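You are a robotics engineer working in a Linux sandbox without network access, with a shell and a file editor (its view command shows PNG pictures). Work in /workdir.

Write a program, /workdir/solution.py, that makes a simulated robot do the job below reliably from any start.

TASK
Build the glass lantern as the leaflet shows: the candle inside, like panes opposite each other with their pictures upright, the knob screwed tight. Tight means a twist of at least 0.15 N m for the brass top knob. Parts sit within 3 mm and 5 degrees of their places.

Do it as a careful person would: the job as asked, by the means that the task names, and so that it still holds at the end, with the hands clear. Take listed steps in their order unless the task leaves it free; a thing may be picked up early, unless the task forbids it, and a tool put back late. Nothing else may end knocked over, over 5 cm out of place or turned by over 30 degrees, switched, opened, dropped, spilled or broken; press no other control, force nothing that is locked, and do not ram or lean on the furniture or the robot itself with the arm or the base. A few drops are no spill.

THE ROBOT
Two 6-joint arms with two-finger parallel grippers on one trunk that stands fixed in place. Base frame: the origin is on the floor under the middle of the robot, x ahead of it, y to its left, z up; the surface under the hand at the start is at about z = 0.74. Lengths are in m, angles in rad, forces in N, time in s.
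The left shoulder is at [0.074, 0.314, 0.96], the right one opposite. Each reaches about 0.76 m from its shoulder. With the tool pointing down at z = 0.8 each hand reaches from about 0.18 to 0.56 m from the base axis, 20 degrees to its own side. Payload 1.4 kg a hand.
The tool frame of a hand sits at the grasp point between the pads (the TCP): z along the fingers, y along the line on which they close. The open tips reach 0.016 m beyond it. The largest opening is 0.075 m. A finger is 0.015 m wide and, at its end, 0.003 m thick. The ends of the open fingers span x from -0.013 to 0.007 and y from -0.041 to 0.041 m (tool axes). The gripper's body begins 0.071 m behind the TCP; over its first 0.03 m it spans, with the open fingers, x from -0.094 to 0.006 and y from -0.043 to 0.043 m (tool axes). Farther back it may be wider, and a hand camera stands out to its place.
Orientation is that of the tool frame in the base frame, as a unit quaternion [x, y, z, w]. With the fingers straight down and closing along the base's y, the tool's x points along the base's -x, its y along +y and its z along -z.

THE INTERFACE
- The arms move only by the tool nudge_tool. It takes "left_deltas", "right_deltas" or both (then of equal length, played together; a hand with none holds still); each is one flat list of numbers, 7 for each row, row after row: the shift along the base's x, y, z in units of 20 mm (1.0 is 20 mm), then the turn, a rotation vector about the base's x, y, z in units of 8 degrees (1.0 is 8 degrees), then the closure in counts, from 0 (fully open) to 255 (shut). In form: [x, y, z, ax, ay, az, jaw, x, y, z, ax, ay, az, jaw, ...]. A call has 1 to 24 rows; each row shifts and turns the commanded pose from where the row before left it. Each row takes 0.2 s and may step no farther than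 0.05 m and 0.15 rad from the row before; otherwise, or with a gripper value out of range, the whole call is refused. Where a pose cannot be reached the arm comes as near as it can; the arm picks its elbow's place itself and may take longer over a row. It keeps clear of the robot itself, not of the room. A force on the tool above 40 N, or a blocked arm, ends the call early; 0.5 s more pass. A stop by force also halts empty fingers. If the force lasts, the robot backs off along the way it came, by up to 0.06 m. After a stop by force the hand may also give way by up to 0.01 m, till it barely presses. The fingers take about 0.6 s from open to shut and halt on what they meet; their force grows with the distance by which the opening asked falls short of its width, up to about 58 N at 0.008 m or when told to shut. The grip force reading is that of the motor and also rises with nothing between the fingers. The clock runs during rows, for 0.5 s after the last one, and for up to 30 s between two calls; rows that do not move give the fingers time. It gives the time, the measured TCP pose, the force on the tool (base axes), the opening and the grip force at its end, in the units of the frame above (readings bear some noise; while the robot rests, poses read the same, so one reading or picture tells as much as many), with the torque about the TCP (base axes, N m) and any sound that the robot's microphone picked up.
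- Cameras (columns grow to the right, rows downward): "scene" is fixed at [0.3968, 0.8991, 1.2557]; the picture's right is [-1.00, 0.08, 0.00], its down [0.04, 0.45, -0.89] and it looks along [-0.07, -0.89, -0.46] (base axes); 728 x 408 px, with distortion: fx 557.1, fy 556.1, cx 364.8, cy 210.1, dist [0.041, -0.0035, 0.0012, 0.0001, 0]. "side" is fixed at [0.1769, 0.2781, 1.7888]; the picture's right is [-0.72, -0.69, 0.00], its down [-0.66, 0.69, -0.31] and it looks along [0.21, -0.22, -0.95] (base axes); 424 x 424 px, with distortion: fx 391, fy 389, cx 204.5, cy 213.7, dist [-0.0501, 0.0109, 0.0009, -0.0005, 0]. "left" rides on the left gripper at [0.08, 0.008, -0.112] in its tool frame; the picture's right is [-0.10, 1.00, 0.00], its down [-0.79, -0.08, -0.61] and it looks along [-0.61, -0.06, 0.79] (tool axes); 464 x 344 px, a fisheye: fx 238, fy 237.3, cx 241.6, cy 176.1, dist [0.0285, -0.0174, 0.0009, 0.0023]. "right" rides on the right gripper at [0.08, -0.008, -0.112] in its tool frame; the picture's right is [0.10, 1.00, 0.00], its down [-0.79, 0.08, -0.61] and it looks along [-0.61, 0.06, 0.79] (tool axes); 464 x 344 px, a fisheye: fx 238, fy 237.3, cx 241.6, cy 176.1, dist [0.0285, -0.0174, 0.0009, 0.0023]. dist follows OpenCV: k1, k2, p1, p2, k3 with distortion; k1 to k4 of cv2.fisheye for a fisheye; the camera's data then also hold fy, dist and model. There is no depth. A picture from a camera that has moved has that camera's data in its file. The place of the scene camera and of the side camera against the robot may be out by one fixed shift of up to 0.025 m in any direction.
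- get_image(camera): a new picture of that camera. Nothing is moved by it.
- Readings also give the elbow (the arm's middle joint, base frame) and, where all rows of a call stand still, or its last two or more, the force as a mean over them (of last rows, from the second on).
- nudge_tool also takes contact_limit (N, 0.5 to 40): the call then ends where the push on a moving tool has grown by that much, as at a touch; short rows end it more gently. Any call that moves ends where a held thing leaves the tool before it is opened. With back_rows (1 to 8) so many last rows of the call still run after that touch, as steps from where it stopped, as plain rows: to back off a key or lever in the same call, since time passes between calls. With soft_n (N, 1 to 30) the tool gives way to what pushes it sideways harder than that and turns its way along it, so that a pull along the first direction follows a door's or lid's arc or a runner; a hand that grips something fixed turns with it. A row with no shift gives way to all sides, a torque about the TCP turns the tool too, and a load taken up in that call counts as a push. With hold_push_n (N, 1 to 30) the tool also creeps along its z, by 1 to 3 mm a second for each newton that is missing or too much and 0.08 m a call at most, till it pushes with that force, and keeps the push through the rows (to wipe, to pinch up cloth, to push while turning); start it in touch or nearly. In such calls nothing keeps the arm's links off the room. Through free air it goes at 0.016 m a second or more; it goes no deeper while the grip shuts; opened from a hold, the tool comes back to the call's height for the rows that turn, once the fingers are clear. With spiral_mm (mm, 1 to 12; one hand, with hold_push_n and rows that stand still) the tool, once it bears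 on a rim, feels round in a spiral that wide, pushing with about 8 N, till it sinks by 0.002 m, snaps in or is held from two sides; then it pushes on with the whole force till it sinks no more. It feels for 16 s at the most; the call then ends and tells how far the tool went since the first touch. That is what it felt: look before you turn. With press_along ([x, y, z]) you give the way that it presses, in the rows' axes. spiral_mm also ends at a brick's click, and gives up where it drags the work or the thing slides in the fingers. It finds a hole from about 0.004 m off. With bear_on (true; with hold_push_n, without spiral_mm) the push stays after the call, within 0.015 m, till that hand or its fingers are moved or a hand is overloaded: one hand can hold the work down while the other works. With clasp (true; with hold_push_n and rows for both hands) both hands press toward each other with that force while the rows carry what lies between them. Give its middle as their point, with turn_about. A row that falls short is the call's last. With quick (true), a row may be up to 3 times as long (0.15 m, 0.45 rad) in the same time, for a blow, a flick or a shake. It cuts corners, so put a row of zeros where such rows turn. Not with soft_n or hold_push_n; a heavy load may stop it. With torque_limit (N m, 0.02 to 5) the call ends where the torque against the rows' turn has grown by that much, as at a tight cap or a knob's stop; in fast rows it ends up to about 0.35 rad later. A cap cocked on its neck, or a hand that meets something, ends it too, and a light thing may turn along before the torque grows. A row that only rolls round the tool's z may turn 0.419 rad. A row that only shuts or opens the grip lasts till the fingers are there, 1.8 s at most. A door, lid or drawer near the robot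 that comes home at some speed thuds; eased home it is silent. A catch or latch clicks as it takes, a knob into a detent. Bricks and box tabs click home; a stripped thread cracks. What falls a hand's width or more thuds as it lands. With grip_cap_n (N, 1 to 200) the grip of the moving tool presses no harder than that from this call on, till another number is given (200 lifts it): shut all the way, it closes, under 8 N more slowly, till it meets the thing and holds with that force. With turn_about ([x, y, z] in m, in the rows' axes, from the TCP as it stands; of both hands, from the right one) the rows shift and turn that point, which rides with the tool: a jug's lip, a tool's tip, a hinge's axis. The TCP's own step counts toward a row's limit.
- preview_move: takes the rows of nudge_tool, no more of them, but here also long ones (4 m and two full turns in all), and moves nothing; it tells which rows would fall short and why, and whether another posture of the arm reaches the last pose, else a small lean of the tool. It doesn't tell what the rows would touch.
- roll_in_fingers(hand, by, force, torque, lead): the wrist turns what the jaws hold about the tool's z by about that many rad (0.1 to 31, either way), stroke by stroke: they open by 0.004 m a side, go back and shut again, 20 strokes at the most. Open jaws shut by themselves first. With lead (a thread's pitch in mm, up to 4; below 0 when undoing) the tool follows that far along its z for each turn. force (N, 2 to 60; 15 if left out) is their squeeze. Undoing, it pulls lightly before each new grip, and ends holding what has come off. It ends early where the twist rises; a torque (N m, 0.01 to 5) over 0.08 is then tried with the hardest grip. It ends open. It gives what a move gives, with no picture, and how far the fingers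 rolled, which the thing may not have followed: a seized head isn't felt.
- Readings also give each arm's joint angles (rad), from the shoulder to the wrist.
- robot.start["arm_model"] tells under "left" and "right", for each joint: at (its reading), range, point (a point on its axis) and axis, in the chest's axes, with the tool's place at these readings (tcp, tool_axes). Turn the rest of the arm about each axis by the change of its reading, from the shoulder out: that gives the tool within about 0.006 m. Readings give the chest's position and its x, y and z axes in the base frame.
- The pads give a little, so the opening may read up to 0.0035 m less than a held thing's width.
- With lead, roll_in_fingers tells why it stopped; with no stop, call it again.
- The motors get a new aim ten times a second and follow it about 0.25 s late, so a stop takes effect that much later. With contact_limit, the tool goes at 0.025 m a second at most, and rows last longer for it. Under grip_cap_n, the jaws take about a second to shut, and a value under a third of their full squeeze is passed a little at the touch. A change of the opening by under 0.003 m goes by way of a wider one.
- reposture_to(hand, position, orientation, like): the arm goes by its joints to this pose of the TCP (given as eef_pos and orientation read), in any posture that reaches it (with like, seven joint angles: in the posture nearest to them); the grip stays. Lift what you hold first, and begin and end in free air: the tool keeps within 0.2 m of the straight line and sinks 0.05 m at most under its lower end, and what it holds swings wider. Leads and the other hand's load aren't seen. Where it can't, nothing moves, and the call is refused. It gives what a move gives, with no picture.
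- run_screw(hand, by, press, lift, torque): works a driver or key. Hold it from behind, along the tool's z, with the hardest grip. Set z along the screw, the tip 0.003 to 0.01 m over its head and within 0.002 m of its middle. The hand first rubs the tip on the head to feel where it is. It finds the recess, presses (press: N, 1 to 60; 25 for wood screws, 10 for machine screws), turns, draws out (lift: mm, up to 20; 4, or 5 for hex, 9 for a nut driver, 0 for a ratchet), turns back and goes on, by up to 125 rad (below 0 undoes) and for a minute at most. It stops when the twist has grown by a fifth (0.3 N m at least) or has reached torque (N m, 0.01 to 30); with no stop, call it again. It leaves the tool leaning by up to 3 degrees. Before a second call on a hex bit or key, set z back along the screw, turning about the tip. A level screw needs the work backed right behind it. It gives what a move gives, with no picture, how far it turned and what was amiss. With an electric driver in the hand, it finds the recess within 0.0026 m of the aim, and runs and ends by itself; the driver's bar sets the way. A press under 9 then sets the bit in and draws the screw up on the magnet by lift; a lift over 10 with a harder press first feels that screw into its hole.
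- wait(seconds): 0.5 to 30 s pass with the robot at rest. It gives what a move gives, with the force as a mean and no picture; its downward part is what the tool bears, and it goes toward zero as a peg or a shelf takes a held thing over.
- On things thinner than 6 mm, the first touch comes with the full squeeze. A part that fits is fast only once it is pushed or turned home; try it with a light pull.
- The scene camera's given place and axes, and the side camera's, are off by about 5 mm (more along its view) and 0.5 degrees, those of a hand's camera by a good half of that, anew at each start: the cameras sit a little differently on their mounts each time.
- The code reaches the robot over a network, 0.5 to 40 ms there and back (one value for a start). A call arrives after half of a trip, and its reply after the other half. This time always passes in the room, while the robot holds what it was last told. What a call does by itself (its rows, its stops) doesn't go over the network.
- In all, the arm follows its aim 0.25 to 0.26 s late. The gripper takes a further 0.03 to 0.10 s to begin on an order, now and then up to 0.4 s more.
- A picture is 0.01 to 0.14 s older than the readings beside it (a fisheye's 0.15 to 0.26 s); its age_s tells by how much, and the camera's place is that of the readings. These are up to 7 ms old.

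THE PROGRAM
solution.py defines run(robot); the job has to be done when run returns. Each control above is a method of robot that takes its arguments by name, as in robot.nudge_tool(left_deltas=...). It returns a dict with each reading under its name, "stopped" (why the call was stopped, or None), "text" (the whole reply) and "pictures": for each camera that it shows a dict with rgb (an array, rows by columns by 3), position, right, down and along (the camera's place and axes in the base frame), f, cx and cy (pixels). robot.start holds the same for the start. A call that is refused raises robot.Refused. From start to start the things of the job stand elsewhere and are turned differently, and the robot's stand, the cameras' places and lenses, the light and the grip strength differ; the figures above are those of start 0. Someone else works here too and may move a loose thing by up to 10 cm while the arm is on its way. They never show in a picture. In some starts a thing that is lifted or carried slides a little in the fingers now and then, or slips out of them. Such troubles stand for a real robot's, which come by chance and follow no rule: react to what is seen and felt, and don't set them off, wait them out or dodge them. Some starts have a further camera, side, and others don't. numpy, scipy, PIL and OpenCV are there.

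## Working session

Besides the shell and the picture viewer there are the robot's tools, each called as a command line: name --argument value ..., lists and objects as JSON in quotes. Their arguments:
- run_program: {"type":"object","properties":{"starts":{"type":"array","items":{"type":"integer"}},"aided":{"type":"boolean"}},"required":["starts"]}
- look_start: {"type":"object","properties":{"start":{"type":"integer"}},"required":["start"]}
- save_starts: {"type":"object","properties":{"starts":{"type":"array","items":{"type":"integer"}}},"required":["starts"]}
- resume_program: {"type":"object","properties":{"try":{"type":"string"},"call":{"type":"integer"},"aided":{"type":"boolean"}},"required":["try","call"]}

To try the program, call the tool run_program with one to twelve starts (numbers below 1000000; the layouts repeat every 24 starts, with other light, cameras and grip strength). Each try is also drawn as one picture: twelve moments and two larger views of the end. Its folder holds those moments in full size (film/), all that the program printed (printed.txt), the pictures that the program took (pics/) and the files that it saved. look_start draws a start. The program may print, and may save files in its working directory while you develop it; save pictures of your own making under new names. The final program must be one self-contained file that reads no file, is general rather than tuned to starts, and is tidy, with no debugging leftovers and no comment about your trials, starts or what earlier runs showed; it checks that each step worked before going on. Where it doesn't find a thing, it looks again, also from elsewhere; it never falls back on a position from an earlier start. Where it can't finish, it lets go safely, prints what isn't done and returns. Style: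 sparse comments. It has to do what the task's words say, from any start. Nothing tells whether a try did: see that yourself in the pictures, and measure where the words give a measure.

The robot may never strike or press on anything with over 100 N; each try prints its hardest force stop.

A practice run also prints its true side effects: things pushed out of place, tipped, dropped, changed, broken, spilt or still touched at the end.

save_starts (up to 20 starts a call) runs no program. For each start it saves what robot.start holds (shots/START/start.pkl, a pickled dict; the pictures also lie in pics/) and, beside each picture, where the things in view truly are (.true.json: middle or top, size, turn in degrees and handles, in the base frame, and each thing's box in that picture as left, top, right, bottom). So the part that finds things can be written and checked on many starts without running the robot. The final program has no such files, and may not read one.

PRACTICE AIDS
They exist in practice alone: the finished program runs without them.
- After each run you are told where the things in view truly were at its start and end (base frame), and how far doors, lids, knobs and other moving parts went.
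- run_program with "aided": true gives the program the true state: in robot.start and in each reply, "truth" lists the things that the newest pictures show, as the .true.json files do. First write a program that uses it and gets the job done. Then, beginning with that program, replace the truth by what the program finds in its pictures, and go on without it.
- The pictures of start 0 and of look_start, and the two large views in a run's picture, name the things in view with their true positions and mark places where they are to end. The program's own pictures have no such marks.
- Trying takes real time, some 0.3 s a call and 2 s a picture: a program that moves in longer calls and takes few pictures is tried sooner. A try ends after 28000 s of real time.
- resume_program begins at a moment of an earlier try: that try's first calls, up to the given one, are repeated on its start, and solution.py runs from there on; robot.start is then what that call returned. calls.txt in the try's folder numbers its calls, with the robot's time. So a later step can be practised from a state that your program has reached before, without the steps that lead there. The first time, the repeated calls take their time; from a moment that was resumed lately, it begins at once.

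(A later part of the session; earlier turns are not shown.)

```bash
cd /workdir && cat src/a_geom.py src/b_shape.py src/c_view.py
```

```text
"""Builds the glass lantern: cup, candle, posts, panes, roof, cowl and knob."""
import collections
import contextlib
import functools
import itertools

import cv2
import numpy as np
from scipy.spatial import ConvexHull
from scipy.spatial.transform import Rotation

# ---------------------------------------------------------------- geometry

X, Y, Z = np.eye(3)
DOWN = np.diag([-1.0, 1.0, -1.0])
TABLE = 0.74
rad = np.radians
norm = np.linalg.norm


class Trouble(Exception):
    """A step that did not work out."""


def rx(a):
    c, s = np.cos(a), np.sin(a)
    return np.array([[1, 0, 0], [0, c, -s], [0, s, c]])


def ry(a):
    c, s = np.cos(a), np.sin(a)
    return np.array([[c, 0, s], [0, 1, 0], [-s, 0, c]])


def rz(a):
    c, s = np.cos(a), np.sin(a)
    return np.array([[c, -s, 0], [s, c, 0], [0, 0, 1]])


def rot(v):
    return cv2.Rodrigues(np.array(v, float))[0]


def rotvec(R):
    return Rotation.from_matrix(R).as_rotvec()


def skew(v):
    return np.array([[0, -v[2], v[1]], [v[2], 0, -v[0]], [-v[1], v[0], 0]])


def unit(v):
    return v / (norm(v, axis=-1, keepdims=True) + 1e-12)


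def pose(R=np.eye(3), p=0):
    T = np.eye(4)
    T[:3, :3], T[:3, 3] = R, p
    return T


def shift(*p):
    return pose(p=p)


def inv(T):
    return pose(T[:3, :3].T, -T[:3, :3].T @ T[:3, 3])


def apply(T, points):
    return points @ T[:3, :3].T + T[:3, 3]


def twist(x):
    return pose(rot(x[3:]), x[:3])


def untwist(T):
    return np.r_[T[:3, 3], rotvec(T[:3, :3])]


def adjoint(T):
    A = np.zeros((6, 6))
    A[:3, :3] = A[3:, 3:] = T[:3, :3]
    A[:3, 3:] = skew(T[:3, 3]) @ T[:3, :3]
    return A


def blend(A, B, t):
    turn = rotvec(B[:3, :3] @ A[:3, :3].T)
    return pose(rot(t * turn) @ A[:3, :3], A[:3, 3] + t * (B[:3, 3] - A[:3, 3]))


def lean(T):
    return np.arccos(np.clip(T[2, 2], -1, 1))


def heading(T):
    return np.arctan2(T[1, 0] - T[0, 1], T[0, 0] + T[1, 1])


def turns(count):
    return [pose(rz(2 * np.pi * k / count)) for k in range(count)]


def aligned(T, other, folds):
    """T, turned by its own symmetry so that it points most nearly like the other pose."""
    angle, step = heading(inv(T) @ other), 2 * np.pi / folds
    return T @ pose(rz(angle if folds > 4 else step * round(angle / step)))


def corners(lo, hi):
    return np.array(list(itertools.product(*zip(lo, hi))), float)


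class Solid:
    """A convex body, kept as its bounding planes."""

    def __init__(self, points):
        self.points = np.array(points, float)
        planes = np.unique(ConvexHull(self.points).equations.round(6), axis=0)
        self.normals, self.offsets = planes[:, :3], planes[:, 3]
        self.centre = self.points.mean(0)
        self.radius = norm(self.points - self.centre, axis=1).max()

    def distance(self, points):
        return (points @ self.normals.T + self.offsets).max(1)

    def rind(self, step):
        """Points on the edges and faces, about one step apart."""
        rows = [self.points]
        for a, b, c in self.points[ConvexHull(self.points).simplices]:
            n = int(2 * max(norm(a - b), norm(b - c), norm(c - a)) / step) + 1
            rows += [a + (b - a) * i / n + np.outer(np.arange(n + 1 - i), c - a) / n for i in range(n + 1)]
        rows = np.vstack(rows)
        return rows[np.unique(np.round(rows / step), axis=0, return_index=True)[1]]

    def hides(self, points, eye, grow):
        start = points @ self.normals.T + self.offsets - grow
        end = self.normals @ eye + self.offsets - grow
        t = start / (start - end + 1e-12)
        enter = np.where(start > end, t, 0).max(1).clip(0)
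        leave = np.where(start < end, t, 1).min(1).clip(None, 1)
        return enter < leave


# ---------------------------------------------------------------- kinematics

UPPER, FORE, FORE_ANGLE = 0.264, np.hypot(0.245, 0.06), np.arctan2(0.06, 0.245)
WRIST = np.array([0.044, 0, 0.1663])
LOWEST = np.array([-1.5, -1.2, 0.3, -1.536, 0.4, -2.059])
HIGHEST = np.array([1.5, 1.7, 2.9, 1.536, 2.74, 2.059])


def chain(side, q):
    """Joint points, joint axes and tool pose; side is 1 for the left arm, -1 for the right."""
    R = rz(-side * q[0])
    base = np.array([0.06, 0.3 * side, 0.96])
    shoulder = base + 0.02 * R[:, 0]
    elbow = shoulder + R @ ry(q[1]) @ [0, 0, UPPER]
    pitch = elbow + R @ ry(q[1] + q[2] - np.pi / 2) @ [0.245, 0, 0.06]
    P = R @ ry(q[1] + q[2] + q[3] - np.pi)
    wrist = pitch - 0.074 * P[:, 2]
    Q = P @ rx(side * (q[4] - np.pi / 2))
    tool = Q @ rz(side * q[5]) @ DOWN
    axes = np.array([-side * Z, R[:, 1], R[:, 1], R[:, 1], side * P[:, 0], side * Q[:, 2]])
    return np.array([base, shoulder, elbow, pitch, wrist, wrist]), axes, pose(tool, wrist + tool @ WRIST)


def joints_for(side, T):
    """Joint angles for a tool pose; out of reach, the elbow comes out nearly straight."""
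    R = T[:3, :3]
    w = T[:3, 3] - R @ WRIST - [0.06, 0.3 * side, 0.96]
    yaw = np.arctan2(w[1], w[0])
    M = rz(-yaw) @ R @ DOWN
    phi = np.arctan2(M[0, 2], M[2, 2])
    r, z = np.hypot(w[0], w[1]) - 0.02 + 0.074 * np.sin(phi), w[2] + 0.074 * np.cos(phi)
    span = np.hypot(r, z)
    bend = np.arccos(min(0.993, max(-1, (span ** 2 - UPPER ** 2 - FORE ** 2) / (2 * UPPER * FORE))))
    lift = np.arctan2(r, z) - np.arctan2(FORE * np.sin(bend), UPPER + FORE * np.cos(bend))
    return np.array([-side * yaw, lift, bend + FORE_ANGLE, phi + np.pi - lift - bend - FORE_ANGLE,
                     np.pi / 2 - side * np.arcsin(min(1, max(-1, M[1, 2]))), side * np.arctan2(M[1, 0], M[1, 1])])


def leeway(q):
    """How far the joints keep from their limits and the elbow from being stretched."""
    return min((q - LOWEST).min(), (HIGHEST - q).min(), q[2] - 0.5)


def sag_torques(side, q):
    points, axes, tool = chain(side, q)
    places = np.array([points[1:3].mean(0), points[2:4].mean(0), points[4], apply(tool, np.array([-0.04, 0, -0.11]))])
    carried = np.array([[0, 0, 0, 0], [1.4, 1, 0.5, 1], [0, 1, 0.5, 1], [0, 0, 0.5, 1], [0, 0, 0, 1], [0, 0, 0, 1]])
    lever = carried @ places - carried.sum(1)[:, None] * points
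    return 9.81 * (axes[:, 1] * lever[:, 0] - axes[:, 0] * lever[:, 1])


# ---------------------------------------------------------------- shapes

class Shape:
    """Edges, skin and convex bodies of a part, with z along its upright axis."""

    def __init__(self, colour, folds):
        self.colour, self.folds = colour, folds
        self.edges, self.skin = np.zeros((0, 13)), np.zeros((0, 6))
        self.solids, self.cones, self.wells = [], [], []

    def line(self, a, b, face, other=None, step=0.004, sharp=True):
        """An edge between two faces; one that is not sharp shows only as an outline."""
        a, b = np.array(a, float), np.array(b, float)
        count = max(2, round(norm(b - a) / step))
        trim = min(0.0015 / norm(b - a), 0.25)
        rest = np.r_[unit(b - a), face, face if other is None else other, sharp]
        self.edges = np.vstack([self.edges] + [np.r_[a + t * (b - a), rest] for t in np.linspace(trim, 1 - trim, count)])

    def box(self, lo, hi, step=0.004, drawn=True):
        lo, hi = np.array(lo, float), np.array(hi, float)
        self.solids.append(Solid(corners(lo, hi)))
        axes = np.eye(3)
        for i, j, k in ((0, 1, 2), (1, 2, 0), (2, 0, 1)):
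            across = [np.linspace(lo[n], hi[n], 2 * max(2, int((hi[n] - lo[n]) / 0.008)) + 1)[1::2] for n in (j, k)]
            for side, level in ((-1, lo[i]), (1, hi[i])):
                points = [np.r_[level * axes[i] + u * axes[j] + v * axes[k], side * axes[i]] for u, v in itertools.product(*across)]
                self.skin = np.vstack([self.skin, points])
            for a, b in itertools.product((-1, 1), repeat=2) if drawn else ():
                p = (hi if a > 0 else lo) * axes[j] + (hi if b > 0 else lo) * axes[k]
                self.line(p + lo * axes[i], p + hi * axes[i], a * axes[j], b * axes[k], step)

    def opening(self, x, y, z, a, b):
        rim = [(x - a, y - b, z), (x + a, y - b, z), (x + a, y + b, z), (x - a, y + b, z)]
        for i in range(4):
            self.line(rim[i - 1], rim[i], Z, step=0.003)

    def ring(self, r, z, below=(0, 1), above=(0, 1), sharp=True):
        count = int(np.clip(2 * np.pi * r / 0.003, 12, 48))
        rows = [np.r_[R @ [r, 0, z], R @ Y, R @ [below[0], 0, below[1]], R @ [above[0], 0, above[1]], sharp]
                for R in map(rz, np.arange(count) * 2 * np.pi / count)]
        self.edges = np.vstack([self.edges, rows])

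    def well(self, r, floor, top):
        self.ring(r, top)
        self.wells.append((top, np.array([np.r_[S[:3, :3] @ [r, 0, floor], S[:3, 1], 0, 0, 0] for S in turns(48)])))

    def lathe(self, profile, sharp):
        """A convex turned body from (radius, height) pairs; sharp lists the pairs that are creases."""
        profile = np.array(profile, float)
        along = unit(np.diff(profile, axis=0))
        faces = np.vstack([[0, -1], along[:, ::-1] * [1, -1], [0, 1]])
        spokes = [rz(a) for a in np.arange(16) * np.pi / 8]
        self.solids.append(Solid([R @ [r, 0, z] for r, z in profile for R in spokes]))
        for i, (r, z) in enumerate(profile):
            self.ring(r, z, faces[i], faces[i + 1], i in sharp)
        self.cones += [(a, b, n) for a, b, n in zip(profile, profile[1:], faces[1:]) if norm(b - a) > 0.004]
        closed = np.vstack([[0, profile[0, 1]], profile, [0, profile[-1, 1]]])
        for a, b, n in zip(closed, closed[1:], faces):
            count = max(1, round(norm(b - a) / 0.007))
            for r, z in a + np.outer(np.arange(count) + 0.5, b - a) / count:
                self.skin = np.vstack([self.skin] + [np.r_[R @ [r, 0, z], R @ [n[0], 0, n[1]]] for R in spokes])

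    def unhidden(self, points, eye):
        return ~np.any([solid.hides(points, eye, -3e-4) for solid in self.solids] + [np.zeros(len(points))], axis=0)

    def contour(self, eye):
        """Points and directions of the edges that show from the eye, and the way out of the shape at its outline."""
        sight = unit(eye - self.edges[:, :3])
        facing = np.c_[(sight * self.edges[:, 6:9]).sum(1), (sight * self.edges[:, 9:12]).sum(1)]
        outline = facing.min(1) < 0.03
        rows = np.c_[self.edges[:, :6], (self.edges[:, 6:9] + self.edges[:, 9:12]) * outline[:, None]]
        rows = [rows[(facing.max(1) > 0.03) & ((self.edges[:, 12] > 0) | outline)]]
        for a, b, n in self.cones:
            cosine = (n[0] * a[0] - n[1] * (eye[2] - a[1])) / (n[0] * np.hypot(*eye[:2]) + 1e-12)
            for side in (-1, 1) if abs(cosine) < 0.97 else ():
                R = rz(np.arctan2(eye[1], eye[0]) + side * np.arccos(cosine))
                start, span = R @ [a[0], 0, a[1]], R @ [b[0] - a[0], 0, b[1] - a[1]]
                count = round(norm(span) / 0.0025)
                rows += [np.r_[start + span * (k + 0.5) / count, unit(span), R @ [n[0], 0, n[1]]] for k in range(count)]
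        rows = np.vstack(rows)
        rows = [rows[self.unhidden(rows[:, :3], eye)]]
        for top, floor in self.wells if eye[2] > 0.05 else ():
            passing = floor[:, :2] + (eye[:2] - floor[:, :2]) * (top - floor[0, 2]) / (eye[2] - floor[0, 2])
            rows.append(floor[norm(passing, axis=1) < floor[0, 0] - 0.001])
        points, directions, faces = np.hsplit(np.vstack(rows), 3)
        out = unit(np.cross(directions, eye - points))
        out *= np.sign((out * faces).sum(1))[:, None]
        return points, directions, out * self.unhidden(2 * (points + 0.002 * out) - eye, eye)[:, None]

    def surface(self, eye):
        points = self.skin[(unit(eye - self.skin[:, :3]) * self.skin[:, 3:]).sum(1) > 0.3, :3]
        points = points[::len(points) // 250 + 1]
        return points[self.unhidden(points, eye)]

    def hull(self):
        return np.vstack([solid.points for solid in self.solids])

    def rind(self):
        return np.vstack([solid.rind(0.008) for solid in self.solids])

    def bounds(self):
        return self.hull.min(0), self.hull.max(0)

    @property
    def middle(self):
        return np.mean(self.bounds, 0)


def plinth_shape():
    shape = Shape('dark', 4)
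    shape.box((-0.07, -0.07, 0.0016), (0.07, 0.07, 0.026))
    shape.well(0.0268, 0.014, 0.026)
    for x, y in itertools.product((-0.05, 0.05), repeat=2):
        shape.opening(x, y, 0.026, 0.0068, 0.0068)
    return shape


def roof_shape():
    shape = Shape('dark', 4)
    shape.box((-0.067, -0.067, 0.0009), (0.067, 0.067, 0.012))
    shape.box((-0.0199, -0.0199, 0.012), (0.0199, 0.0199, 0.032), step=0.003)
    shape.box((-0.003, -0.003, 0.032), (0.003, 0.003, 0.058), drawn=False)
    for x, y in itertools.product((-0.05, 0.05), repeat=2):
        shape.opening(x, y, 0.012, 0.0068, 0.0068)
    for side in (-0.0312, 0.0312):
        shape.opening(side, 0, 0.012, 0.0032, 0.0146)
        shape.opening(0, side, 0.012, 0.0146, 0.0032)
    return shape


def post_shape():
    shape = Shape('wood', 4)
    half, groove, tenon = 0.0089, 0.0023, 0.0057
    shape.box((-half, -half, 0), (half, half, 0.12), drawn=False)
    for R in map(rz, np.arange(4) * np.pi / 2):
        shape.line(R @ [half, half, 0], R @ [half, half, 0.12], R @ X, R @ Y, step=0.006)
        for side in (-1, 1):
            shape.line(R @ [half, side * groove, 0], R @ [half, side * groove, 0.12], R @ X, step=0.006)
            for z, end in ((0, -Z), (0.12, Z)):
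                shape.line(R @ [half, side * groove, z], R @ [half, side * half, z], R @ X, end, step=0.002)
        for z, end in ((-0.0107, -Z), (0.1307, Z)):
            shape.line(R @ [tenon, -0.005, z], R @ [tenon, 0.005, z], R @ X, end, step=0.002, sharp=False)
    shape.box((-tenon, -tenon, -0.0107), (tenon, tenon, 0.1307), drawn=False)
    return shape


def slab_shape(colour, x, y, foot, top, step):
    shape = Shape(colour, 2)
    shape.box((-x, -y, foot), (x, y, top), step)
    return shape


def round_shape(colour, *pieces):
    shape = Shape(colour, 24)
    for profile, sharp in pieces:
        shape.lathe(profile, sharp)
    return shape


PLINTH, ROOF, POST = plinth_shape(), roof_shape(), post_shape()
RACK, BOARD = (slab_shape('board', 0.135, 0.12, 0.001, top, 0.006) for top in (0.018, 0.012))
PANES = [slab_shape(colour, 0.044, 0.0015, 0, 0.118, 0.004) for colour in ('orange', 'green')]
CANDLE = round_shape('wax', ([(0.0202, 0), (0.0202, 0.0365)], [0, 1]))
KNOB = round_shape('brass', ([(0.0098, 0), (0.0098, 0.0145)], [0]), ([(0.014, 0.0145), (0.014, 0.024), (0.011, 0.0275)], [0]))
COWL = round_shape('copper', ([(0.0279, 0), (0.0279, 0.0098), (0.008, 0.016)], [0, 1]))
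COWL.ring(0.0035, 0.016)
CUP = round_shape('brass', ([(0.026, 0), (0.026, 0.024)], [1]))
CUP.edges = CUP.edges[CUP.edges[:, 2] > 0]  # the mirroring wall hides its foot
CUP.well(0.0228, 0.0035, 0.024)


# ---------------------------------------------------------------- pictures

# Ranges of hue (degrees), saturation and brightness, as logarithms against the table's colour.
COLOURS = {
    'dark': [((-10, 37), (0.09, 0.5), (-2.6, -0.45)), ((-10, 55), (0.09, 0.7), (-2.6, -1.2))],
    'wood': [((44, 58), (0.33, 0.58), (-1.5, -0.25)), ((42, 58), (0.33, 0.7), (-2.0, -0.9))],
    'board': [((48, 80), (0.19, 0.32), (-0.7, 0.5))],
    'copper': [((29, 50), (0.5, 1.1), (-1.6, 0.4))],
    'brass': [((62, 90), (0.42, 2.0), (-1.8, 0.6))],
    'wax': [((35, 100), (0.035, 0.16), (-0.1, 0.7)), ((48, 100), (0.05, 0.18), (-0.6, 0.7))],
    'orange': [((-20, 47), (0.48, 1.2), (-1.4, 0.1)), ((-50, 45), (0.12, 1.2), (-2.4, -0.9))],
    'green': [((92, 230), (0.12, 1.0), (-1.4, 0.1)), ((75, 260), (0.06, 1.0), (-2.4, -0.8))],
    'table': [((-180, 360), (-1, 0.035), (-0.6, 0.3))],
}


def within(value, limits, soft):
    return np.clip(np.minimum(value - limits[0], limits[1] - value) / soft + 1, 0, 1)


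def chroma(rgb):
    level = np.log(cv2.GaussianBlur(rgb.astype(np.float32), (0, 0), 0.7) + 12)
    return level[..., :2] - level[..., 1:], level[..., 1]


def hidden(points, eye, things, blockers=()):
    """Which points the things, or further (solids, pose, growth) triples, hide from the eye."""
    result, rays = np.zeros(len(points), bool), unit(points - eye)
    for solids, T, grow in list(blockers) + [(thing.shape.solids, thing.pose, 5e-4) for thing in things]:
        back = inv(T)
        for solid in solids:
            towards = apply(T, solid.centre) - eye
            near = ~result & (rays @ towards > np.sqrt(max(0, towards @ towards - (solid.radius + 2 * grow) ** 2)) - 1e-9)
            near |= norm(towards) < solid.radius + 2 * grow
            if near.any():
                result[near] |= solid.hides(apply(back, points[near]), apply(back, eye), grow)
    return result


class View:
    """A hand camera's picture, with the camera's pose in the base frame."""

    def __init__(self, picture, arm):
        self.rgb, self.arm, self.q, self.opening = picture['rgb'], arm, arm.q, arm.opening
        self.focal, self.centre = np.array([picture['f'], picture['fy']]), np.array([picture['cx'], picture['cy']])
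        self.dist = np.r_[np.array(picture['dist'])[::-1], 1]
        self.masks, self.other_hand = {}, hand_solids(arm.other.tool(), arm.other.opening, own=False)
        self.place()

    def place(self, correction=np.eye(4)):
        self.tool = correction @ self.arm.tool(self.q)
        self.pose = self.tool @ twist(self.arm.errors[12:18]) @ self.arm.mount
        self.eye = self.pose[:3, 3]
        self.blockers = hand_solids(self.tool, self.opening, own=True) + self.other_hand

    def light(self):
        return cv2.GaussianBlur(((self.rgb / 128) ** 2.1 * 128).astype(np.float32), (0, 0), 0.6)

    def tones(self):
        cast, level = chroma(self.rgb)
        cast = (cast - self.arm.tint) * (self.rgb.min(2) < 245)[..., None]
        saturation = norm(cast, axis=2)
        table = level[(saturation < 0.02) & (level > np.log(120))]
        level = level - (np.percentile(table, 65) if len(table) > 2000 else np.log(200))
        clipped = (self.rgb[..., 0] > 249) & (level < cast[..., 1] - 0.03)
        saturation[clipped] = np.maximum(saturation[clipped], 0.22)
        return np.degrees(np.arctan2(cast[..., 1], cast[..., 0]) + 1.5) % 360 - np.degrees(1.5), saturation, level

    def mask(self, colour):
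        """How well each pixel fits the colour, from 0 to 1."""
        if colour not in self.masks:
            hue, saturation, level = self.tones
            fits = [within(hue, a, 5) * within(saturation, b, 0.015 + 0.1 * saturation) * within(level, c, 0.2) for a, b, c in COLOURS[colour]]
            self.masks[colour] = mask = np.max(fits, 0).astype(np.float32)
            if colour in ('brass', 'copper', 'orange', 'green'):  # highlights and pictures belong to them
                outlines = cv2.findContours((mask > 0.5).astype(np.uint8), cv2.RETR_EXTERNAL, cv2.CHAIN_APPROX_SIMPLE)[0]
                cv2.drawContours(mask, outlines, -1, 1.0, cv2.FILLED)
        return self.masks[colour]

    def project(self, points):
        p = (points - self.eye) @ self.pose[:3, :3]
        r = np.hypot(p[..., 0], p[..., 1]) + 1e-12
        angle = np.arctan2(r, p[..., 2])
        bent = angle * np.polyval(self.dist, np.minimum(angle ** 2, 2.0))
        return p[..., :2] * (bent / r)[..., None] * self.focal + self.centre

    def sees(self, points, others=()):
        """Which points lie in the picture and are hidden neither by the hand nor by the other things."""
        size = np.array(self.rgb.shape[1::-1])
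        off = self.project(points) - size / 2
        seen = (abs(off) < size / 2 - 4).all(1) & (norm(off, axis=1) < 245)
        seen[seen] = ~hidden(points[seen], self.eye, others, self.blockers)
        return seen

    @staticmethod
    def sample(image, uv, mode=cv2.INTER_LINEAR):
        uv = uv.astype(np.float32)
        return cv2.remap(image, uv[..., 0], uv[..., 1], mode, borderMode=cv2.BORDER_REPLICATE)

    def edge_near(self, uv, normals, reach, colour, outline):
        """Offset along each (outward) normal to the most likely edge, and how much that edge counts."""
        steps = np.arange(-int(reach) - 4, int(reach) + 4.01, 0.5)
        line = uv[:, None] + steps[None, :, None] * normals[:, None]
        along = normals[:, None, ::-1] * [1, -1]
        profile = sum(self.sample(self.light, line + a * along, cv2.INTER_CUBIC) for a in (-1, 0, 1)) / 3
        slope = norm(profile[:, 4:-2] - profile[:, 2:-4], axis=2)
        before, here, after = slope[:, :-2], slope[:, 1:-1], slope[:, 2:]
        offset = steps[4:-4] + 0.25 * (before - after) / np.minimum(before - 2 * here + after, -1e-6)
        strength = here / np.sqrt(profile[:, 4:-4].mean(2).clip(0) + 25)
        strength = np.minimum(strength, 1.5) * (here > before) * (here >= after) * (strength > 0.25)
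        if colour:
            fits = self.sample(self.mask(colour), line)
            inner, outer = np.maximum(fits[:, :-8], fits[:, 2:-6]), fits[:, 8:]
            strength *= (0.15 + 0.85 * inner) * np.where(outline[:, None], 1 - 0.6 * outer, 0.1 + 0.9 * outer)
        best = np.arange(len(uv)), (strength * np.exp(-0.5 * (offset / reach) ** 2)).argmax(1)
        return np.where(strength[best] > 0, offset[best], 0), np.minimum(strength[best], 1)

    def edge_terms(self, shape, T, reach, others, start):
        """Edge offsets in pixels, their weights and their slopes against a twist of T; the others hide it as at its start."""
        points, directions, out = shape.contour(apply(inv(T), self.eye))
        seen = self.sees(apply(T, points)) & (out.any(1) | (reach < 4) | (shape.colour is None))
        seen[seen] = ~hidden(apply(start, points[seen]), self.eye, others)
        points, directions, out = points[seen], directions[seen], out[seen]
        if len(points) < 12:
            return np.zeros(0), np.zeros(0), np.zeros((0, 6))
        uv = self.project(apply(T, points))
        slopes = np.stack([self.project(apply(T, points + 1e-5 * axis)) - uv for axis in np.eye(3)], 2) / 1e-5
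        normals = unit(np.einsum('nij,nj->ni', slopes, directions)[:, ::-1] * [1, -1])
        slopes = np.einsum('ni,nij->nj', normals, slopes)
        sign = np.where((slopes * out).sum(1) < 0, -1, 1)[:, None]
        colour = None if shape in PANES and reach < 2.5 else shape.colour  # their rims are grey
        found = self.edge_near(uv, normals * sign, reach, colour, out.any(1))
        return *found, sign * np.c_[slopes, np.cross(points, slopes)]

    def fill(self, shape, T, shifts, others=()):
        """For each shift of the shape: how well its colour fills it and stops at its outline, and how much of it shows."""
        eye = apply(inv(T), self.eye)
        skin, (points, _, out) = shape.surface(eye), shape.contour(eye)
        halo = (points + out * 3 * norm(eye) / self.focal[0])[out.any(1)]
        parts = []
        for points in (skin[::len(skin) // 50 + 1], halo[::len(halo) // 40 + 1]):
            points = apply(T, points) + shifts[:, None]
            seen = self.sees(points.reshape(-1, 3), others).reshape(points.shape[:2])
            fits = self.sample(self.mask(shape.colour), self.project(points))
            parts += [(fits * seen).sum(1) / (seen.sum(1) + 1e-6), seen.mean(1)]
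        return parts[0] - 0.7 * parts[2], np.minimum(parts[1], parts[3])


def table_tint(views):
    """The table's colour cast in one camera: the commonest nearly grey cast on the table's plane."""
    spots, casts = np.array(list(itertools.product(np.arange(0.3, 0.62, 0.01), np.arange(-0.6, 0.6, 0.01), [TABLE]))), []
    for view in views:
        u, v = view.project(spots[view.sees(spots)]).astype(int).T
        casts.append(chroma(view.rgb)[0][v, u][(view.rgb[v, u].max(1) < 250) & (view.rgb[v, u].min(1) > 90)])
    casts, tint = np.vstack(casts), np.array([-0.02, 0.05])
    for width in (0.08, 0.05, 0.03, 0.02):
        tint = np.median(np.vstack([tint, casts[norm(casts - tint, axis=1) < width]]), 0)
    return tint


FIXED = (1e-7,) * 6


class Link:
    """An unknown pose, held to its start within the given spread."""

    def __init__(self, start, spread=FIXED, seed=None):
        self.start, self.spread, self.pose = start, np.array(spread), start if seed is None else seed


def adjust(sights, reach):
    """Fits links to edges. A sight is a view, a shape, the links whose product is its pose, and what may hide it.

    Gives each sight's match and count of edge points, and the information gained on the links."""
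    links = list(dict.fromkeys(link for sight in sights for link in sight[2]))
    prior = np.diag(np.concatenate([link.spread for link in links]) ** -2)
    for width in [w for w in (12, 8, 6, 5, 4, 4, 2.5, 2, 1.5, 1, 1) if w <= reach]:
        terms = []
        for k, (view, shape, factors, others) in enumerate(sights):
            T, start = (functools.reduce(np.matmul, poses) for poses in zip(*[(link.pose, link.start) for link in factors]))
            offset, strength, slopes = view.edge_terms(shape, T, width, others, start)
            J, tail = np.zeros((len(offset), len(links), 6)), np.eye(4)
            for link in factors[::-1]:
                J[:, links.index(link)], tail = slopes @ adjoint(inv(tail)), link.pose @ tail
            weight = strength * min(1, 80 / (strength.sum() + 1e-9)) / 0.4 ** 2
            terms.append((offset, strength, weight, J.reshape(len(offset), len(prior)), np.full(len(offset), k)))
        offset, strength, weight, J, owner = map(np.concatenate, zip(*terms))
        away, step = np.concatenate([untwist(inv(link.start) @ link.pose) for link in links]), np.zeros(len(prior))
        for _ in range(3):
            trust = weight / (1 + ((offset - J @ step) / (0.45 * width)) ** 2)
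            info = J.T @ (J * trust[:, None])
            step = np.linalg.solve(info + prior, J.T @ (trust * offset) - prior @ away)
        for link, part in zip(links, step.reshape(-1, 6)):
            link.pose = link.pose @ twist(part)
    hits = np.minimum(2.5 * strength, 1) * np.exp(-0.5 * ((offset - J @ step) / 0.7) ** 2)
    counts = np.bincount(owner, minlength=len(sights))
    return np.bincount(owner, hits, len(sights)) / np.maximum(counts, 1), counts, info


class Fit:
    """One shape's pose fitted to the edges in some views."""

    def __init__(self, views, shape, start, spread, reach=4, others=(), seed=None):
        link = Link(start, spread, seed)
        matches, counts, self.info = adjust([(view, shape, [link], others) for view in views], reach)
        self.pose, self.count, self.match = link.pose, counts.sum(), matches @ counts / max(counts.sum(), 1)
```

```bash
cd /workdir && cat src/d_arm.py src/e_calib.py src/f_find.py
```

```text
# ---------------------------------------------------------------- arms

# Sections of a finger: z, the far end of its x, and its inner and outer y.
FINGER = [[(0.016, -0.011, 0, 0.003), (-0.0085, -0.025, 0, 0.0065)],
          [(-0.0085, -0.025, 0, 0.0065), (-0.023, -0.035, 0, 0.012), (-0.05, -0.053, 0, 0.023), (-0.066, -0.066, 0, 0.023)],
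          [(0.008, -0.015, 0.002, 0.004), (-0.023, -0.048, 0.002, 0.009)],
          [(-0.023, -0.048, 0.002, 0.009), (-0.046, -0.094, 0.002, 0.016), (-0.066, -0.094, 0.002, 0.023)]]
FINGERS = {side: [Solid([(x, side * y, z) for z, far, *ys in part for x in (far, 0.007) for y in ys]) for part in FINGER] for side in (-1, 1)}
BODY = Solid(corners((-0.094, -0.046, -0.16), (0.01, 0.046, -0.066)))
CAMERA = Solid(corners((0.06, -0.03, -0.145), (0.11, 0.03, -0.1)))
FULL_OPENING = 0.075
FRICTION = np.array([1.6, 5.5, 1.5, 1, 2.6, 2.3]) * 1e-3  # how far each joint stays behind its aim

# What the motors do not read: joint offsets, sag per N m, the camera's twist about the TCP, the whole arm's twist.
USUAL_ERRORS = np.array([0, 0, 0, 0, 0, 0, 0, 1.1, -0.5, 10, 19, 25, 0, 0, 0, 0, -2.5, 0, 0, 0, 2, 0, -19, 0]) * 1e-3
ERROR_SPREAD = np.array([8, 9, 7, 50, 30, 40, 1, 0.4, 0.5, 5, 6, 20, 0.5, 0.6, 0.5, 4, 3.5, 10, 1.2, 1.5, 1, 2.5, 3.5, 1]) * 1e-3


FINGER_RIND = {side: np.vstack([part.rind(step) for part, step in zip(FINGERS[side], (0.005, 0.012, 0.007, 0.01))]) for side in (-1, 1)}
HAND_RIND = np.vstack([BODY.rind(0.016), CAMERA.rind(0.014)])


def hand_solids(tool, opening, own):
    """What a hand hides from its own camera, or from the other one."""
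    fingers = [(FINGERS[side][:2 if own else 4], tool @ shift(0, side * opening / 2, 0), 8e-4 if own else 0.003) for side in (-1, 1)]
    return fingers + [([BODY] if own else [BODY, CAMERA], tool, 0.006)]


def finger_outline(opening):
    shape = Shape(None, 1)
    strokes = [((7.5, 2.5, 11), (7.5, 5.7, -7.5), 8), ((7.5, 10.7, -23), (7.5, 19.8, -45), 8), ((7.5, 22.5, -53), (7.5, 22.3, -64), 4),
               ((-13.1, 0, 8), (-37.9, 0, -30), 14), ((7.5, 0.8, 12.9), (7.5, 2.2, 12.9), 2)]
    for side, (a, b, count) in itertools.product((-1, 1), strokes):
        a, b = ((np.array(p) / 1000 + opening / 2 * Y) * [1, side, 1] for p in (a, b))
        shape.line(a, b, X, step=norm(a - b) / count)
    return shape


class Arm:
    """One arm: its calibration, its motions in true poses, and its camera."""

    def __init__(self, robot, name):
        self.robot, self.name, self.side = robot, name, 1 if name == 'left' else -1
        self.set_errors(USUAL_ERRORS)
        self.read(robot.start)
        self.aim = self.goal = self.q
        self.sag, self.drag, self.parked, self.swept = np.zeros(6), np.zeros(6), False, False
        self.jaw, self.width, self.match, self.tint = FULL_OPENING, 0, 0, np.zeros(2)
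        self.other = self.held = self.grip = self.plan = None
        self.lens = picture = robot.start['pictures'][name]
        axes = Rotation.from_matrix(np.c_[picture['right'], picture['down'], picture['along']]).as_matrix()
        self.mount = inv(chain(self.side, self.q)[2]) @ pose(axes, picture['position'])

    def read(self, reply):
        self.q = np.delete(reply[self.name + '_joint angles'], 2)
        self.opening = reply[self.name + '_opening']
        self.force, self.torque = np.array(reply[self.name + '_ft_force']), np.array(reply[self.name + '_ft_torque'])

    def set_errors(self, errors):
        self.errors, self.middle = errors, np.array([0.33, 0.3 * self.side, 0.88])
        self.home = joints_for(self.side, pose(DOWN, self.middle)) + errors[:6]
        self.frame = shift(*self.middle) @ twist(errors[18:]) @ shift(*-chain(self.side, self.home)[2][:3, 3])

    def true(self, q):
        return q + self.errors[:6] + self.errors[6:12] * sag_torques(self.side, q)

    def tool(self, q=None):
        return self.frame @ chain(self.side, self.true(self.q if q is None else q))[2]

    def solve(self, T):
        """The joint readings at which the tool truly has this pose."""
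        q = joints_for(self.side, inv(self.frame) @ T) - self.errors[:6]
        return q if leeway(q) < -0.2 else 2 * q + self.errors[:6] - self.true(q)

    def send(self, aims, **options):
        """Runs through joint aims; tells whether all of them were carried out."""
        closure = float(np.clip(255 * (1 - self.jaw / FULL_OPENING), 0, 255))
        for first in range(0, len(aims), 24):
            rows, last = [], chain(self.side, self.aim)[2]
            for self.aim in aims[first:first + 24]:
                T = chain(self.side, self.aim)[2]
                rows += [*(T - last)[:3, 3] / 0.02, *rotvec(T[:3, :3] @ last[:3, :3].T) / rad(8), closure]
                last = T
            reply = self.robot.nudge_tool(**{self.name + '_deltas': [float(v) for v in rows]}, **options)
            self.read(reply)
            if self.held:
                self.held.pose = self.tool() @ self.grip
            short = reply['stopped'] or 'out of reach' in reply['text']
            if short:
                self.aim = self.goal = self.q
            if short and self.held:
                self.read(self.robot.wait(seconds=1))
            if self.held and self.opening < 0.4 * self.width:
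                thing, self.held = self.held, None
                thing.lose('slipped out of the fingers')
            if short:
                return False
        return True

    def follow(self, path, loaded=False, rest=1, **options):
        """Follows joint readings, making up for sag and friction; in contact (loaded), for the sag last seen in free air."""
        if not loaded:
            change = self.aim - self.q - FRICTION * self.drag - self.sag
            self.sag, self.goal = self.sag + change * (0.65 if norm(change) < 0.035 else 1), self.q
        aims = []
        for q in path:
            self.drag, self.goal = np.clip(self.drag + (q - self.goal) / 0.003, -1, 1), q
            aims.append(np.clip(q + self.sag + FRICTION * self.drag, LOWEST, HIGHEST))
        return self.send(aims + aims[-1:] * rest, **options)

    def line(self, A, B, step):
        turn = norm(rotvec(A[:3, :3].T @ B[:3, :3]))
        count = int(max(norm((B - A)[:3, 3]) / step, turn / min(0.1, 6 * step))) + 1
        poses = [blend(A, B, (k + 1) / count) for k in range(count)]
        solved = [np.clip(self.solve(T), LOWEST, HIGHEST) for T in poses]
        if max(norm(untwist(inv(T) @ self.tool(q)) * [1, 1, 1, 0.1, 0.1, 0.1]) for T, q in zip(poses, solved)) > 0.007:
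            raise Trouble('a straight move is out of reach')
        return solved

    def slide(self, T, step=0.01, loaded=False, **options):
        return self.follow(self.line(self.tool(self.goal if loaded else self.q), T, step), loaded, **options)

    def settle(self, T, within=0.001, tip=np.zeros(3)):
        """Corrects until a point of the tool lies where this pose has it; the height matters less."""
        for _ in range(8):
            off = apply(self.tool(), tip) - apply(T, tip)
            if norm(off[:2]) < within and abs(off[2]) < within + 0.001:
                break
            self.slide(T)

    def set_jaw(self, opening, **options):
        self.jaw = opening
        self.send([self.aim] * 3, **options)

    def look(self):
        return View(self.robot.get_image(camera=self.name)['pictures'][self.name], self)

    def foresee(self, q):
        """The view that the camera would have at these joint readings, with the jaws open."""
        view = View(self.lens, self)
        view.q, view.opening = q, self.opening if self.held else FULL_OPENING
        view.place()
        return view

    def find_fingers(self, views):
        """Corrects the camera's place on the hand by where the fingers show."""
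        offsets = []
        for view in views:
            view.blockers, shape = [], finger_outline(view.opening)
            fits = [Fit([view], shape, view.tool, [0.003] * 3 + [1e-5] * 3, 6, seed=view.tool @ shift(x, y, 0))
                    for x in (-0.004, 0, 0.004) for y in (-0.002, 0.002)]
            offsets.append((inv(view.tool) @ max(fits, key=lambda fit: fit.match).pose)[:3, 3])
        self.mount = shift(*-np.median(offsets, 0)) @ self.mount
        for view in views:
            view.place()


# ---------------------------------------------------------------- calibration

class Calibration:
    """Least squares for both arms' errors and the poses of the things that they have sighted."""

    def __init__(self, arms):
        self.arms, self.marks, self.sightings = arms, [], []
        self.cov = np.diag(np.tile(ERROR_SPREAD, 2) ** 2)

    def terms(self, view, mark, seen, noise):
        """Error of one sighting, its slopes against all unknowns, and its covariance."""
        arm, W = view.arm, self.marks[mark][0]
        points, axes, tool = chain(arm.side, arm.true(view.q))
        back, tool = adjoint(inv(W)), arm.frame @ tool
        joints = adjoint(inv(W) @ arm.frame) @ np.c_[np.cross(points, axes), axes].T
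        points, axes, home = chain(arm.side, arm.home)
        offsets = joints - back[:, :3] @ np.cross(axes, home[:3, 3] - points).T
        J, first = np.zeros((6, 48 + 6 * len(self.marks))), 24 * self.arms.index(arm)
        J[:, first:first + 24] = np.c_[offsets, joints * sag_torques(arm.side, view.q), back @ adjoint(tool), back @ adjoint(shift(*arm.middle))]
        J[:, 48 + 6 * mark:54 + 6 * mark] = -np.eye(6)
        error = untwist(inv(W) @ tool @ twist(arm.errors[12:18]) @ arm.mount @ seen)
        return error, J, noise + 0.0012 ** 2 * joints @ joints.T

    def add(self, view, thing, fit):
        """Takes in a sighting; a thing that is not where it was counts as a new mark."""
        seen = inv(view.pose) @ fit.pose
        noise = np.linalg.inv(fit.info + 1e-2 * np.eye(6))
        if thing.mark is not None:
            turn = inv(fit.pose) @ aligned(fit.pose, self.marks[thing.mark][0], 4)
            seen, noise = seen @ turn, adjoint(inv(turn)) @ noise @ adjoint(inv(turn)).T
            error, J, cov = self.terms(view, thing.mark, seen, noise)
            if error @ np.linalg.solve(cov + J @ self.cov @ J.T + np.diag([1e-3] * 3 + [5e-3] * 3) ** 2, error) > 40:
                thing.mark = None
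        if thing.mark is None:
            thing.mark = len(self.marks)
            self.marks.append([view.pose @ seen, thing.shape is PLINTH])
        self.sightings.append((view, thing.mark, seen, noise))
        for _ in range(2):
            self.improve()
        thing.pose = self.marks[thing.mark][0]

    def improve(self):
        H = np.diag(np.r_[np.tile(ERROR_SPREAD, 2) ** -2, np.ones(6 * len(self.marks))])
        b = H @ np.r_[USUAL_ERRORS - self.arms[0].errors, USUAL_ERRORS - self.arms[1].errors, np.zeros(6 * len(self.marks))]
        for k, (W, on_table) in enumerate(self.marks):
            if on_table:
                index, weight = 48 + 6 * k + np.array([2, 3, 4]), np.array([0.0005, 0.002, 0.002]) ** -2
                H[index, index] += weight
                b[index] += weight * [TABLE - W[2, 3], -W[2, 1], W[2, 0]]
        for sighting in self.sightings:
            error, J, cov = self.terms(*sighting)
            weight = np.linalg.inv(cov)
            weight /= 1 + (error @ weight @ error / 30 if sighting is not self.sightings[-1] else 0)
            H += J.T @ weight @ J
            b -= J.T @ weight @ error
        self.cov = np.linalg.inv(H)
        step = self.cov @ b
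        for arm, part in zip(self.arms, step[:48].reshape(2, 24)):
            arm.set_errors(arm.errors + part)
        for mark, part in zip(self.marks, step[48:].reshape(-1, 6)):
            mark[0] = mark[0] @ twist(part)


# ---------------------------------------------------------------- finding things

class Thing:
    def __init__(self, name, shape, T=None):
        self.name, self.shape, self.pose = name, shape, T
        self.mark = self.seat = self.arm = None
        self.play, self.lost, self.done = np.eye(4), False, False

    def lose(self, how):
        self.seat, self.play, self.lost, self.done = None, np.eye(4), True, False
        raise Trouble('the %s %s' % (self.name, how))

    @property
    def middle(self):
        return apply(self.pose, self.shape.middle)

    def distance(self, points):
        local = apply(inv(self.pose), np.atleast_2d(points))
        return np.min([solid.distance(local) for solid in self.shape.solids], 0)


def grid(half, step):
    line = np.arange(-round(half / step), round(half / step) + 1) * step
    return np.array(list(itertools.product(line, line, [0])))


def blobs(views, colour, height, size, count, depth=(0.15, 0.75)):
    """The places on a level plane where the views show the most distinct patches of this colour and size."""
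    xs, ys = np.arange(*depth, 0.005), np.arange(-0.72, 0.7, 0.005)
    cells = np.stack(np.meshgrid(xs, ys, [height], indexing='ij'), -1).reshape(len(xs), len(ys), 3)
    total, weight = np.zeros((2, len(xs), len(ys)))
    for view in views:
        seen = view.sees(cells.reshape(-1, 3)).reshape(total.shape) / (0.3 + norm(cells - view.eye, axis=2)) ** 4
        total += seen * view.sample(view.mask(colour), view.project(cells))
        weight += seen
    inner, outer = (cv2.GaussianBlur(total, (0, 0), s) / (cv2.GaussianBlur(weight, (0, 0), s) + 1) for s in (60 * size, 160 * size))
    contrast = inner - outer
    peaks = np.argwhere((contrast >= cv2.dilate(contrast, np.ones((5, 5)))) & (contrast > 0.04))
    return [cells[i, j] for i, j in sorted(peaks, key=lambda p: -contrast[tuple(p)])[:count]]


def filling(views, shape, T, shifts, others=()):
    scores, shown = np.moveaxis([view.fill(shape, T, shifts, others) for view in views], 1, 0)
    return (scores * shown).sum(0) / (shown.sum(0) + 0.1)


def showing(views, shape, T, count, others=(), least=0.5):
    """The views that show the shape best."""
    shown = [view.fill(shape, T, np.zeros((1, 3)), others)[1][0] for view in views]
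    order = np.argsort([-part ** 2 / norm(view.eye - T[:3, 3]) for part, view in zip(shown, views)])
    return [views[i] for i in order[:count] if shown[i] > least]


def search(views, shape, guesses, half, spread, others=(), tries=2):
    """The best fit among some guesses, each of which may be off sideways by up to half."""
    found = []
    for T in guesses:
        for shifts in (grid(half, half / 4), grid(half / 4, half / 8)):
            scores = filling(views, shape, T, shifts, others)
            T = shift(*shifts[scores.argmax()]) @ T
        found.append((scores.max(), T))
    fits = [Fit(views, shape, T, spread, 8, others) for _, T in sorted(found, key=lambda item: -item[0])[:tries]]
    for fit in fits:
        fit.fill = filling(views, shape, fit.pose, np.zeros((1, 3)), others)[0]
        fit.score = fit.match * max(fit.fill, 0)
    return max(fits, key=lambda fit: fit.score)


def yaws(place, foot):
    return [pose(rz(a), [*place[:2], foot]) for a in np.arange(6) * np.pi / 12]


def resting(shape, place, boards):
    """The ways in which a part may rest at a place: on the table, on a board, across its edge or on its side."""
    if shape.folds == 4:
        return yaws(place, TABLE + 0.012 * (shape is ROOF))
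    board = min(boards, key=lambda board: board.distance(place)[0])
    local, half = apply(inv(board.pose), place)[:2], board.shape.bounds[1]
    beyond = abs(local) - half[:2]
    gap = norm(beyond.clip(0)) + min(beyond.max(), 0)
    way = np.sign(local) * (beyond.clip(0) if gap > 0 else beyond == beyond.max())
    (radius, _, height), foot = shape.bounds[1], shape.hull[shape.hull[:, 2] < 1e-4, 0].max()
    levels = [TABLE] * int(gap > foot - 0.008) + [TABLE + half[2]] * int(gap < 0.008)
    found = [shift(*place[:2], level) for level in levels]
    if -0.008 < gap < foot + 0.012:
        tilt = np.arcsin(min(0.7, half[2] / (foot + np.clip(gap - 0.15 * height, 0, foot))))
        R = rz(heading(board.pose) + np.arctan2(way[1], way[0])) @ ry(tilt)
        found.append(pose(R, [*(place - R[:, 2] * height / 2)[:2], TABLE + foot * np.sin(tilt)]))
    if height > 1.5 * radius:
        level = TABLE + half[2] * (gap < 0) + radius
        found += [pose(rz(a) @ ry(np.pi / 2), [*place[:2], level]) @ shift(0, 0, -height / 2) for a in np.arange(12) * np.pi / 6]
    return found


def sight_slab(view, shape, place, half):
    """The plinth or the roof near a place, in a view whose pose is known only roughly."""
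    return search([view], shape, resting(shape, place, ()), half, [0.02] * 3 + [0.1] * 3)


def find_part(views, shape, others, boards, depth):
    """The best fit of a part anywhere on the table, or None."""
    size, fits = 2 * shape.bounds[1][0], []
    places = blobs(views, shape.colour, TABLE + 0.02, size, 12, depth)
    for place in [p for p in places if all(thing.distance(p) > 0.004 for thing in others)][:4]:
        near = showing(views, shape, shift(*place[:2], TABLE + 0.006), 4, others)
        if near:
            spread = [0.004, 0.004, 0.002] + [0.1 if shape is ROOF else 0.03] * 2 + [0.1]
            fits.append(search(near, shape, resting(shape, place, boards), 0.01 + 0.05 * size, spread, others, tries=3))
            if fits[-1].score > 0.45:
                break
    return max(fits, key=lambda fit: fit.score, default=None)


def find_boards(views):
    """The rack on the left and the plain board on the right."""
    found = []
    for shape, place in zip((RACK, BOARD), sorted(blobs(views, 'board', TABLE + 0.015, 0.25, 2), key=lambda p: -p[1])):
        T = shift(*place[:2], TABLE)
        near = showing(views, shape, T, 5, least=0.3)
        found.append(search(near, shape, [T @ pose(rz(a)) for a in rad([-6, 0, 6])], 0.06, [0.01, 0.01, 0.002, 0.003, 0.003, 0.05]))
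    return found
```

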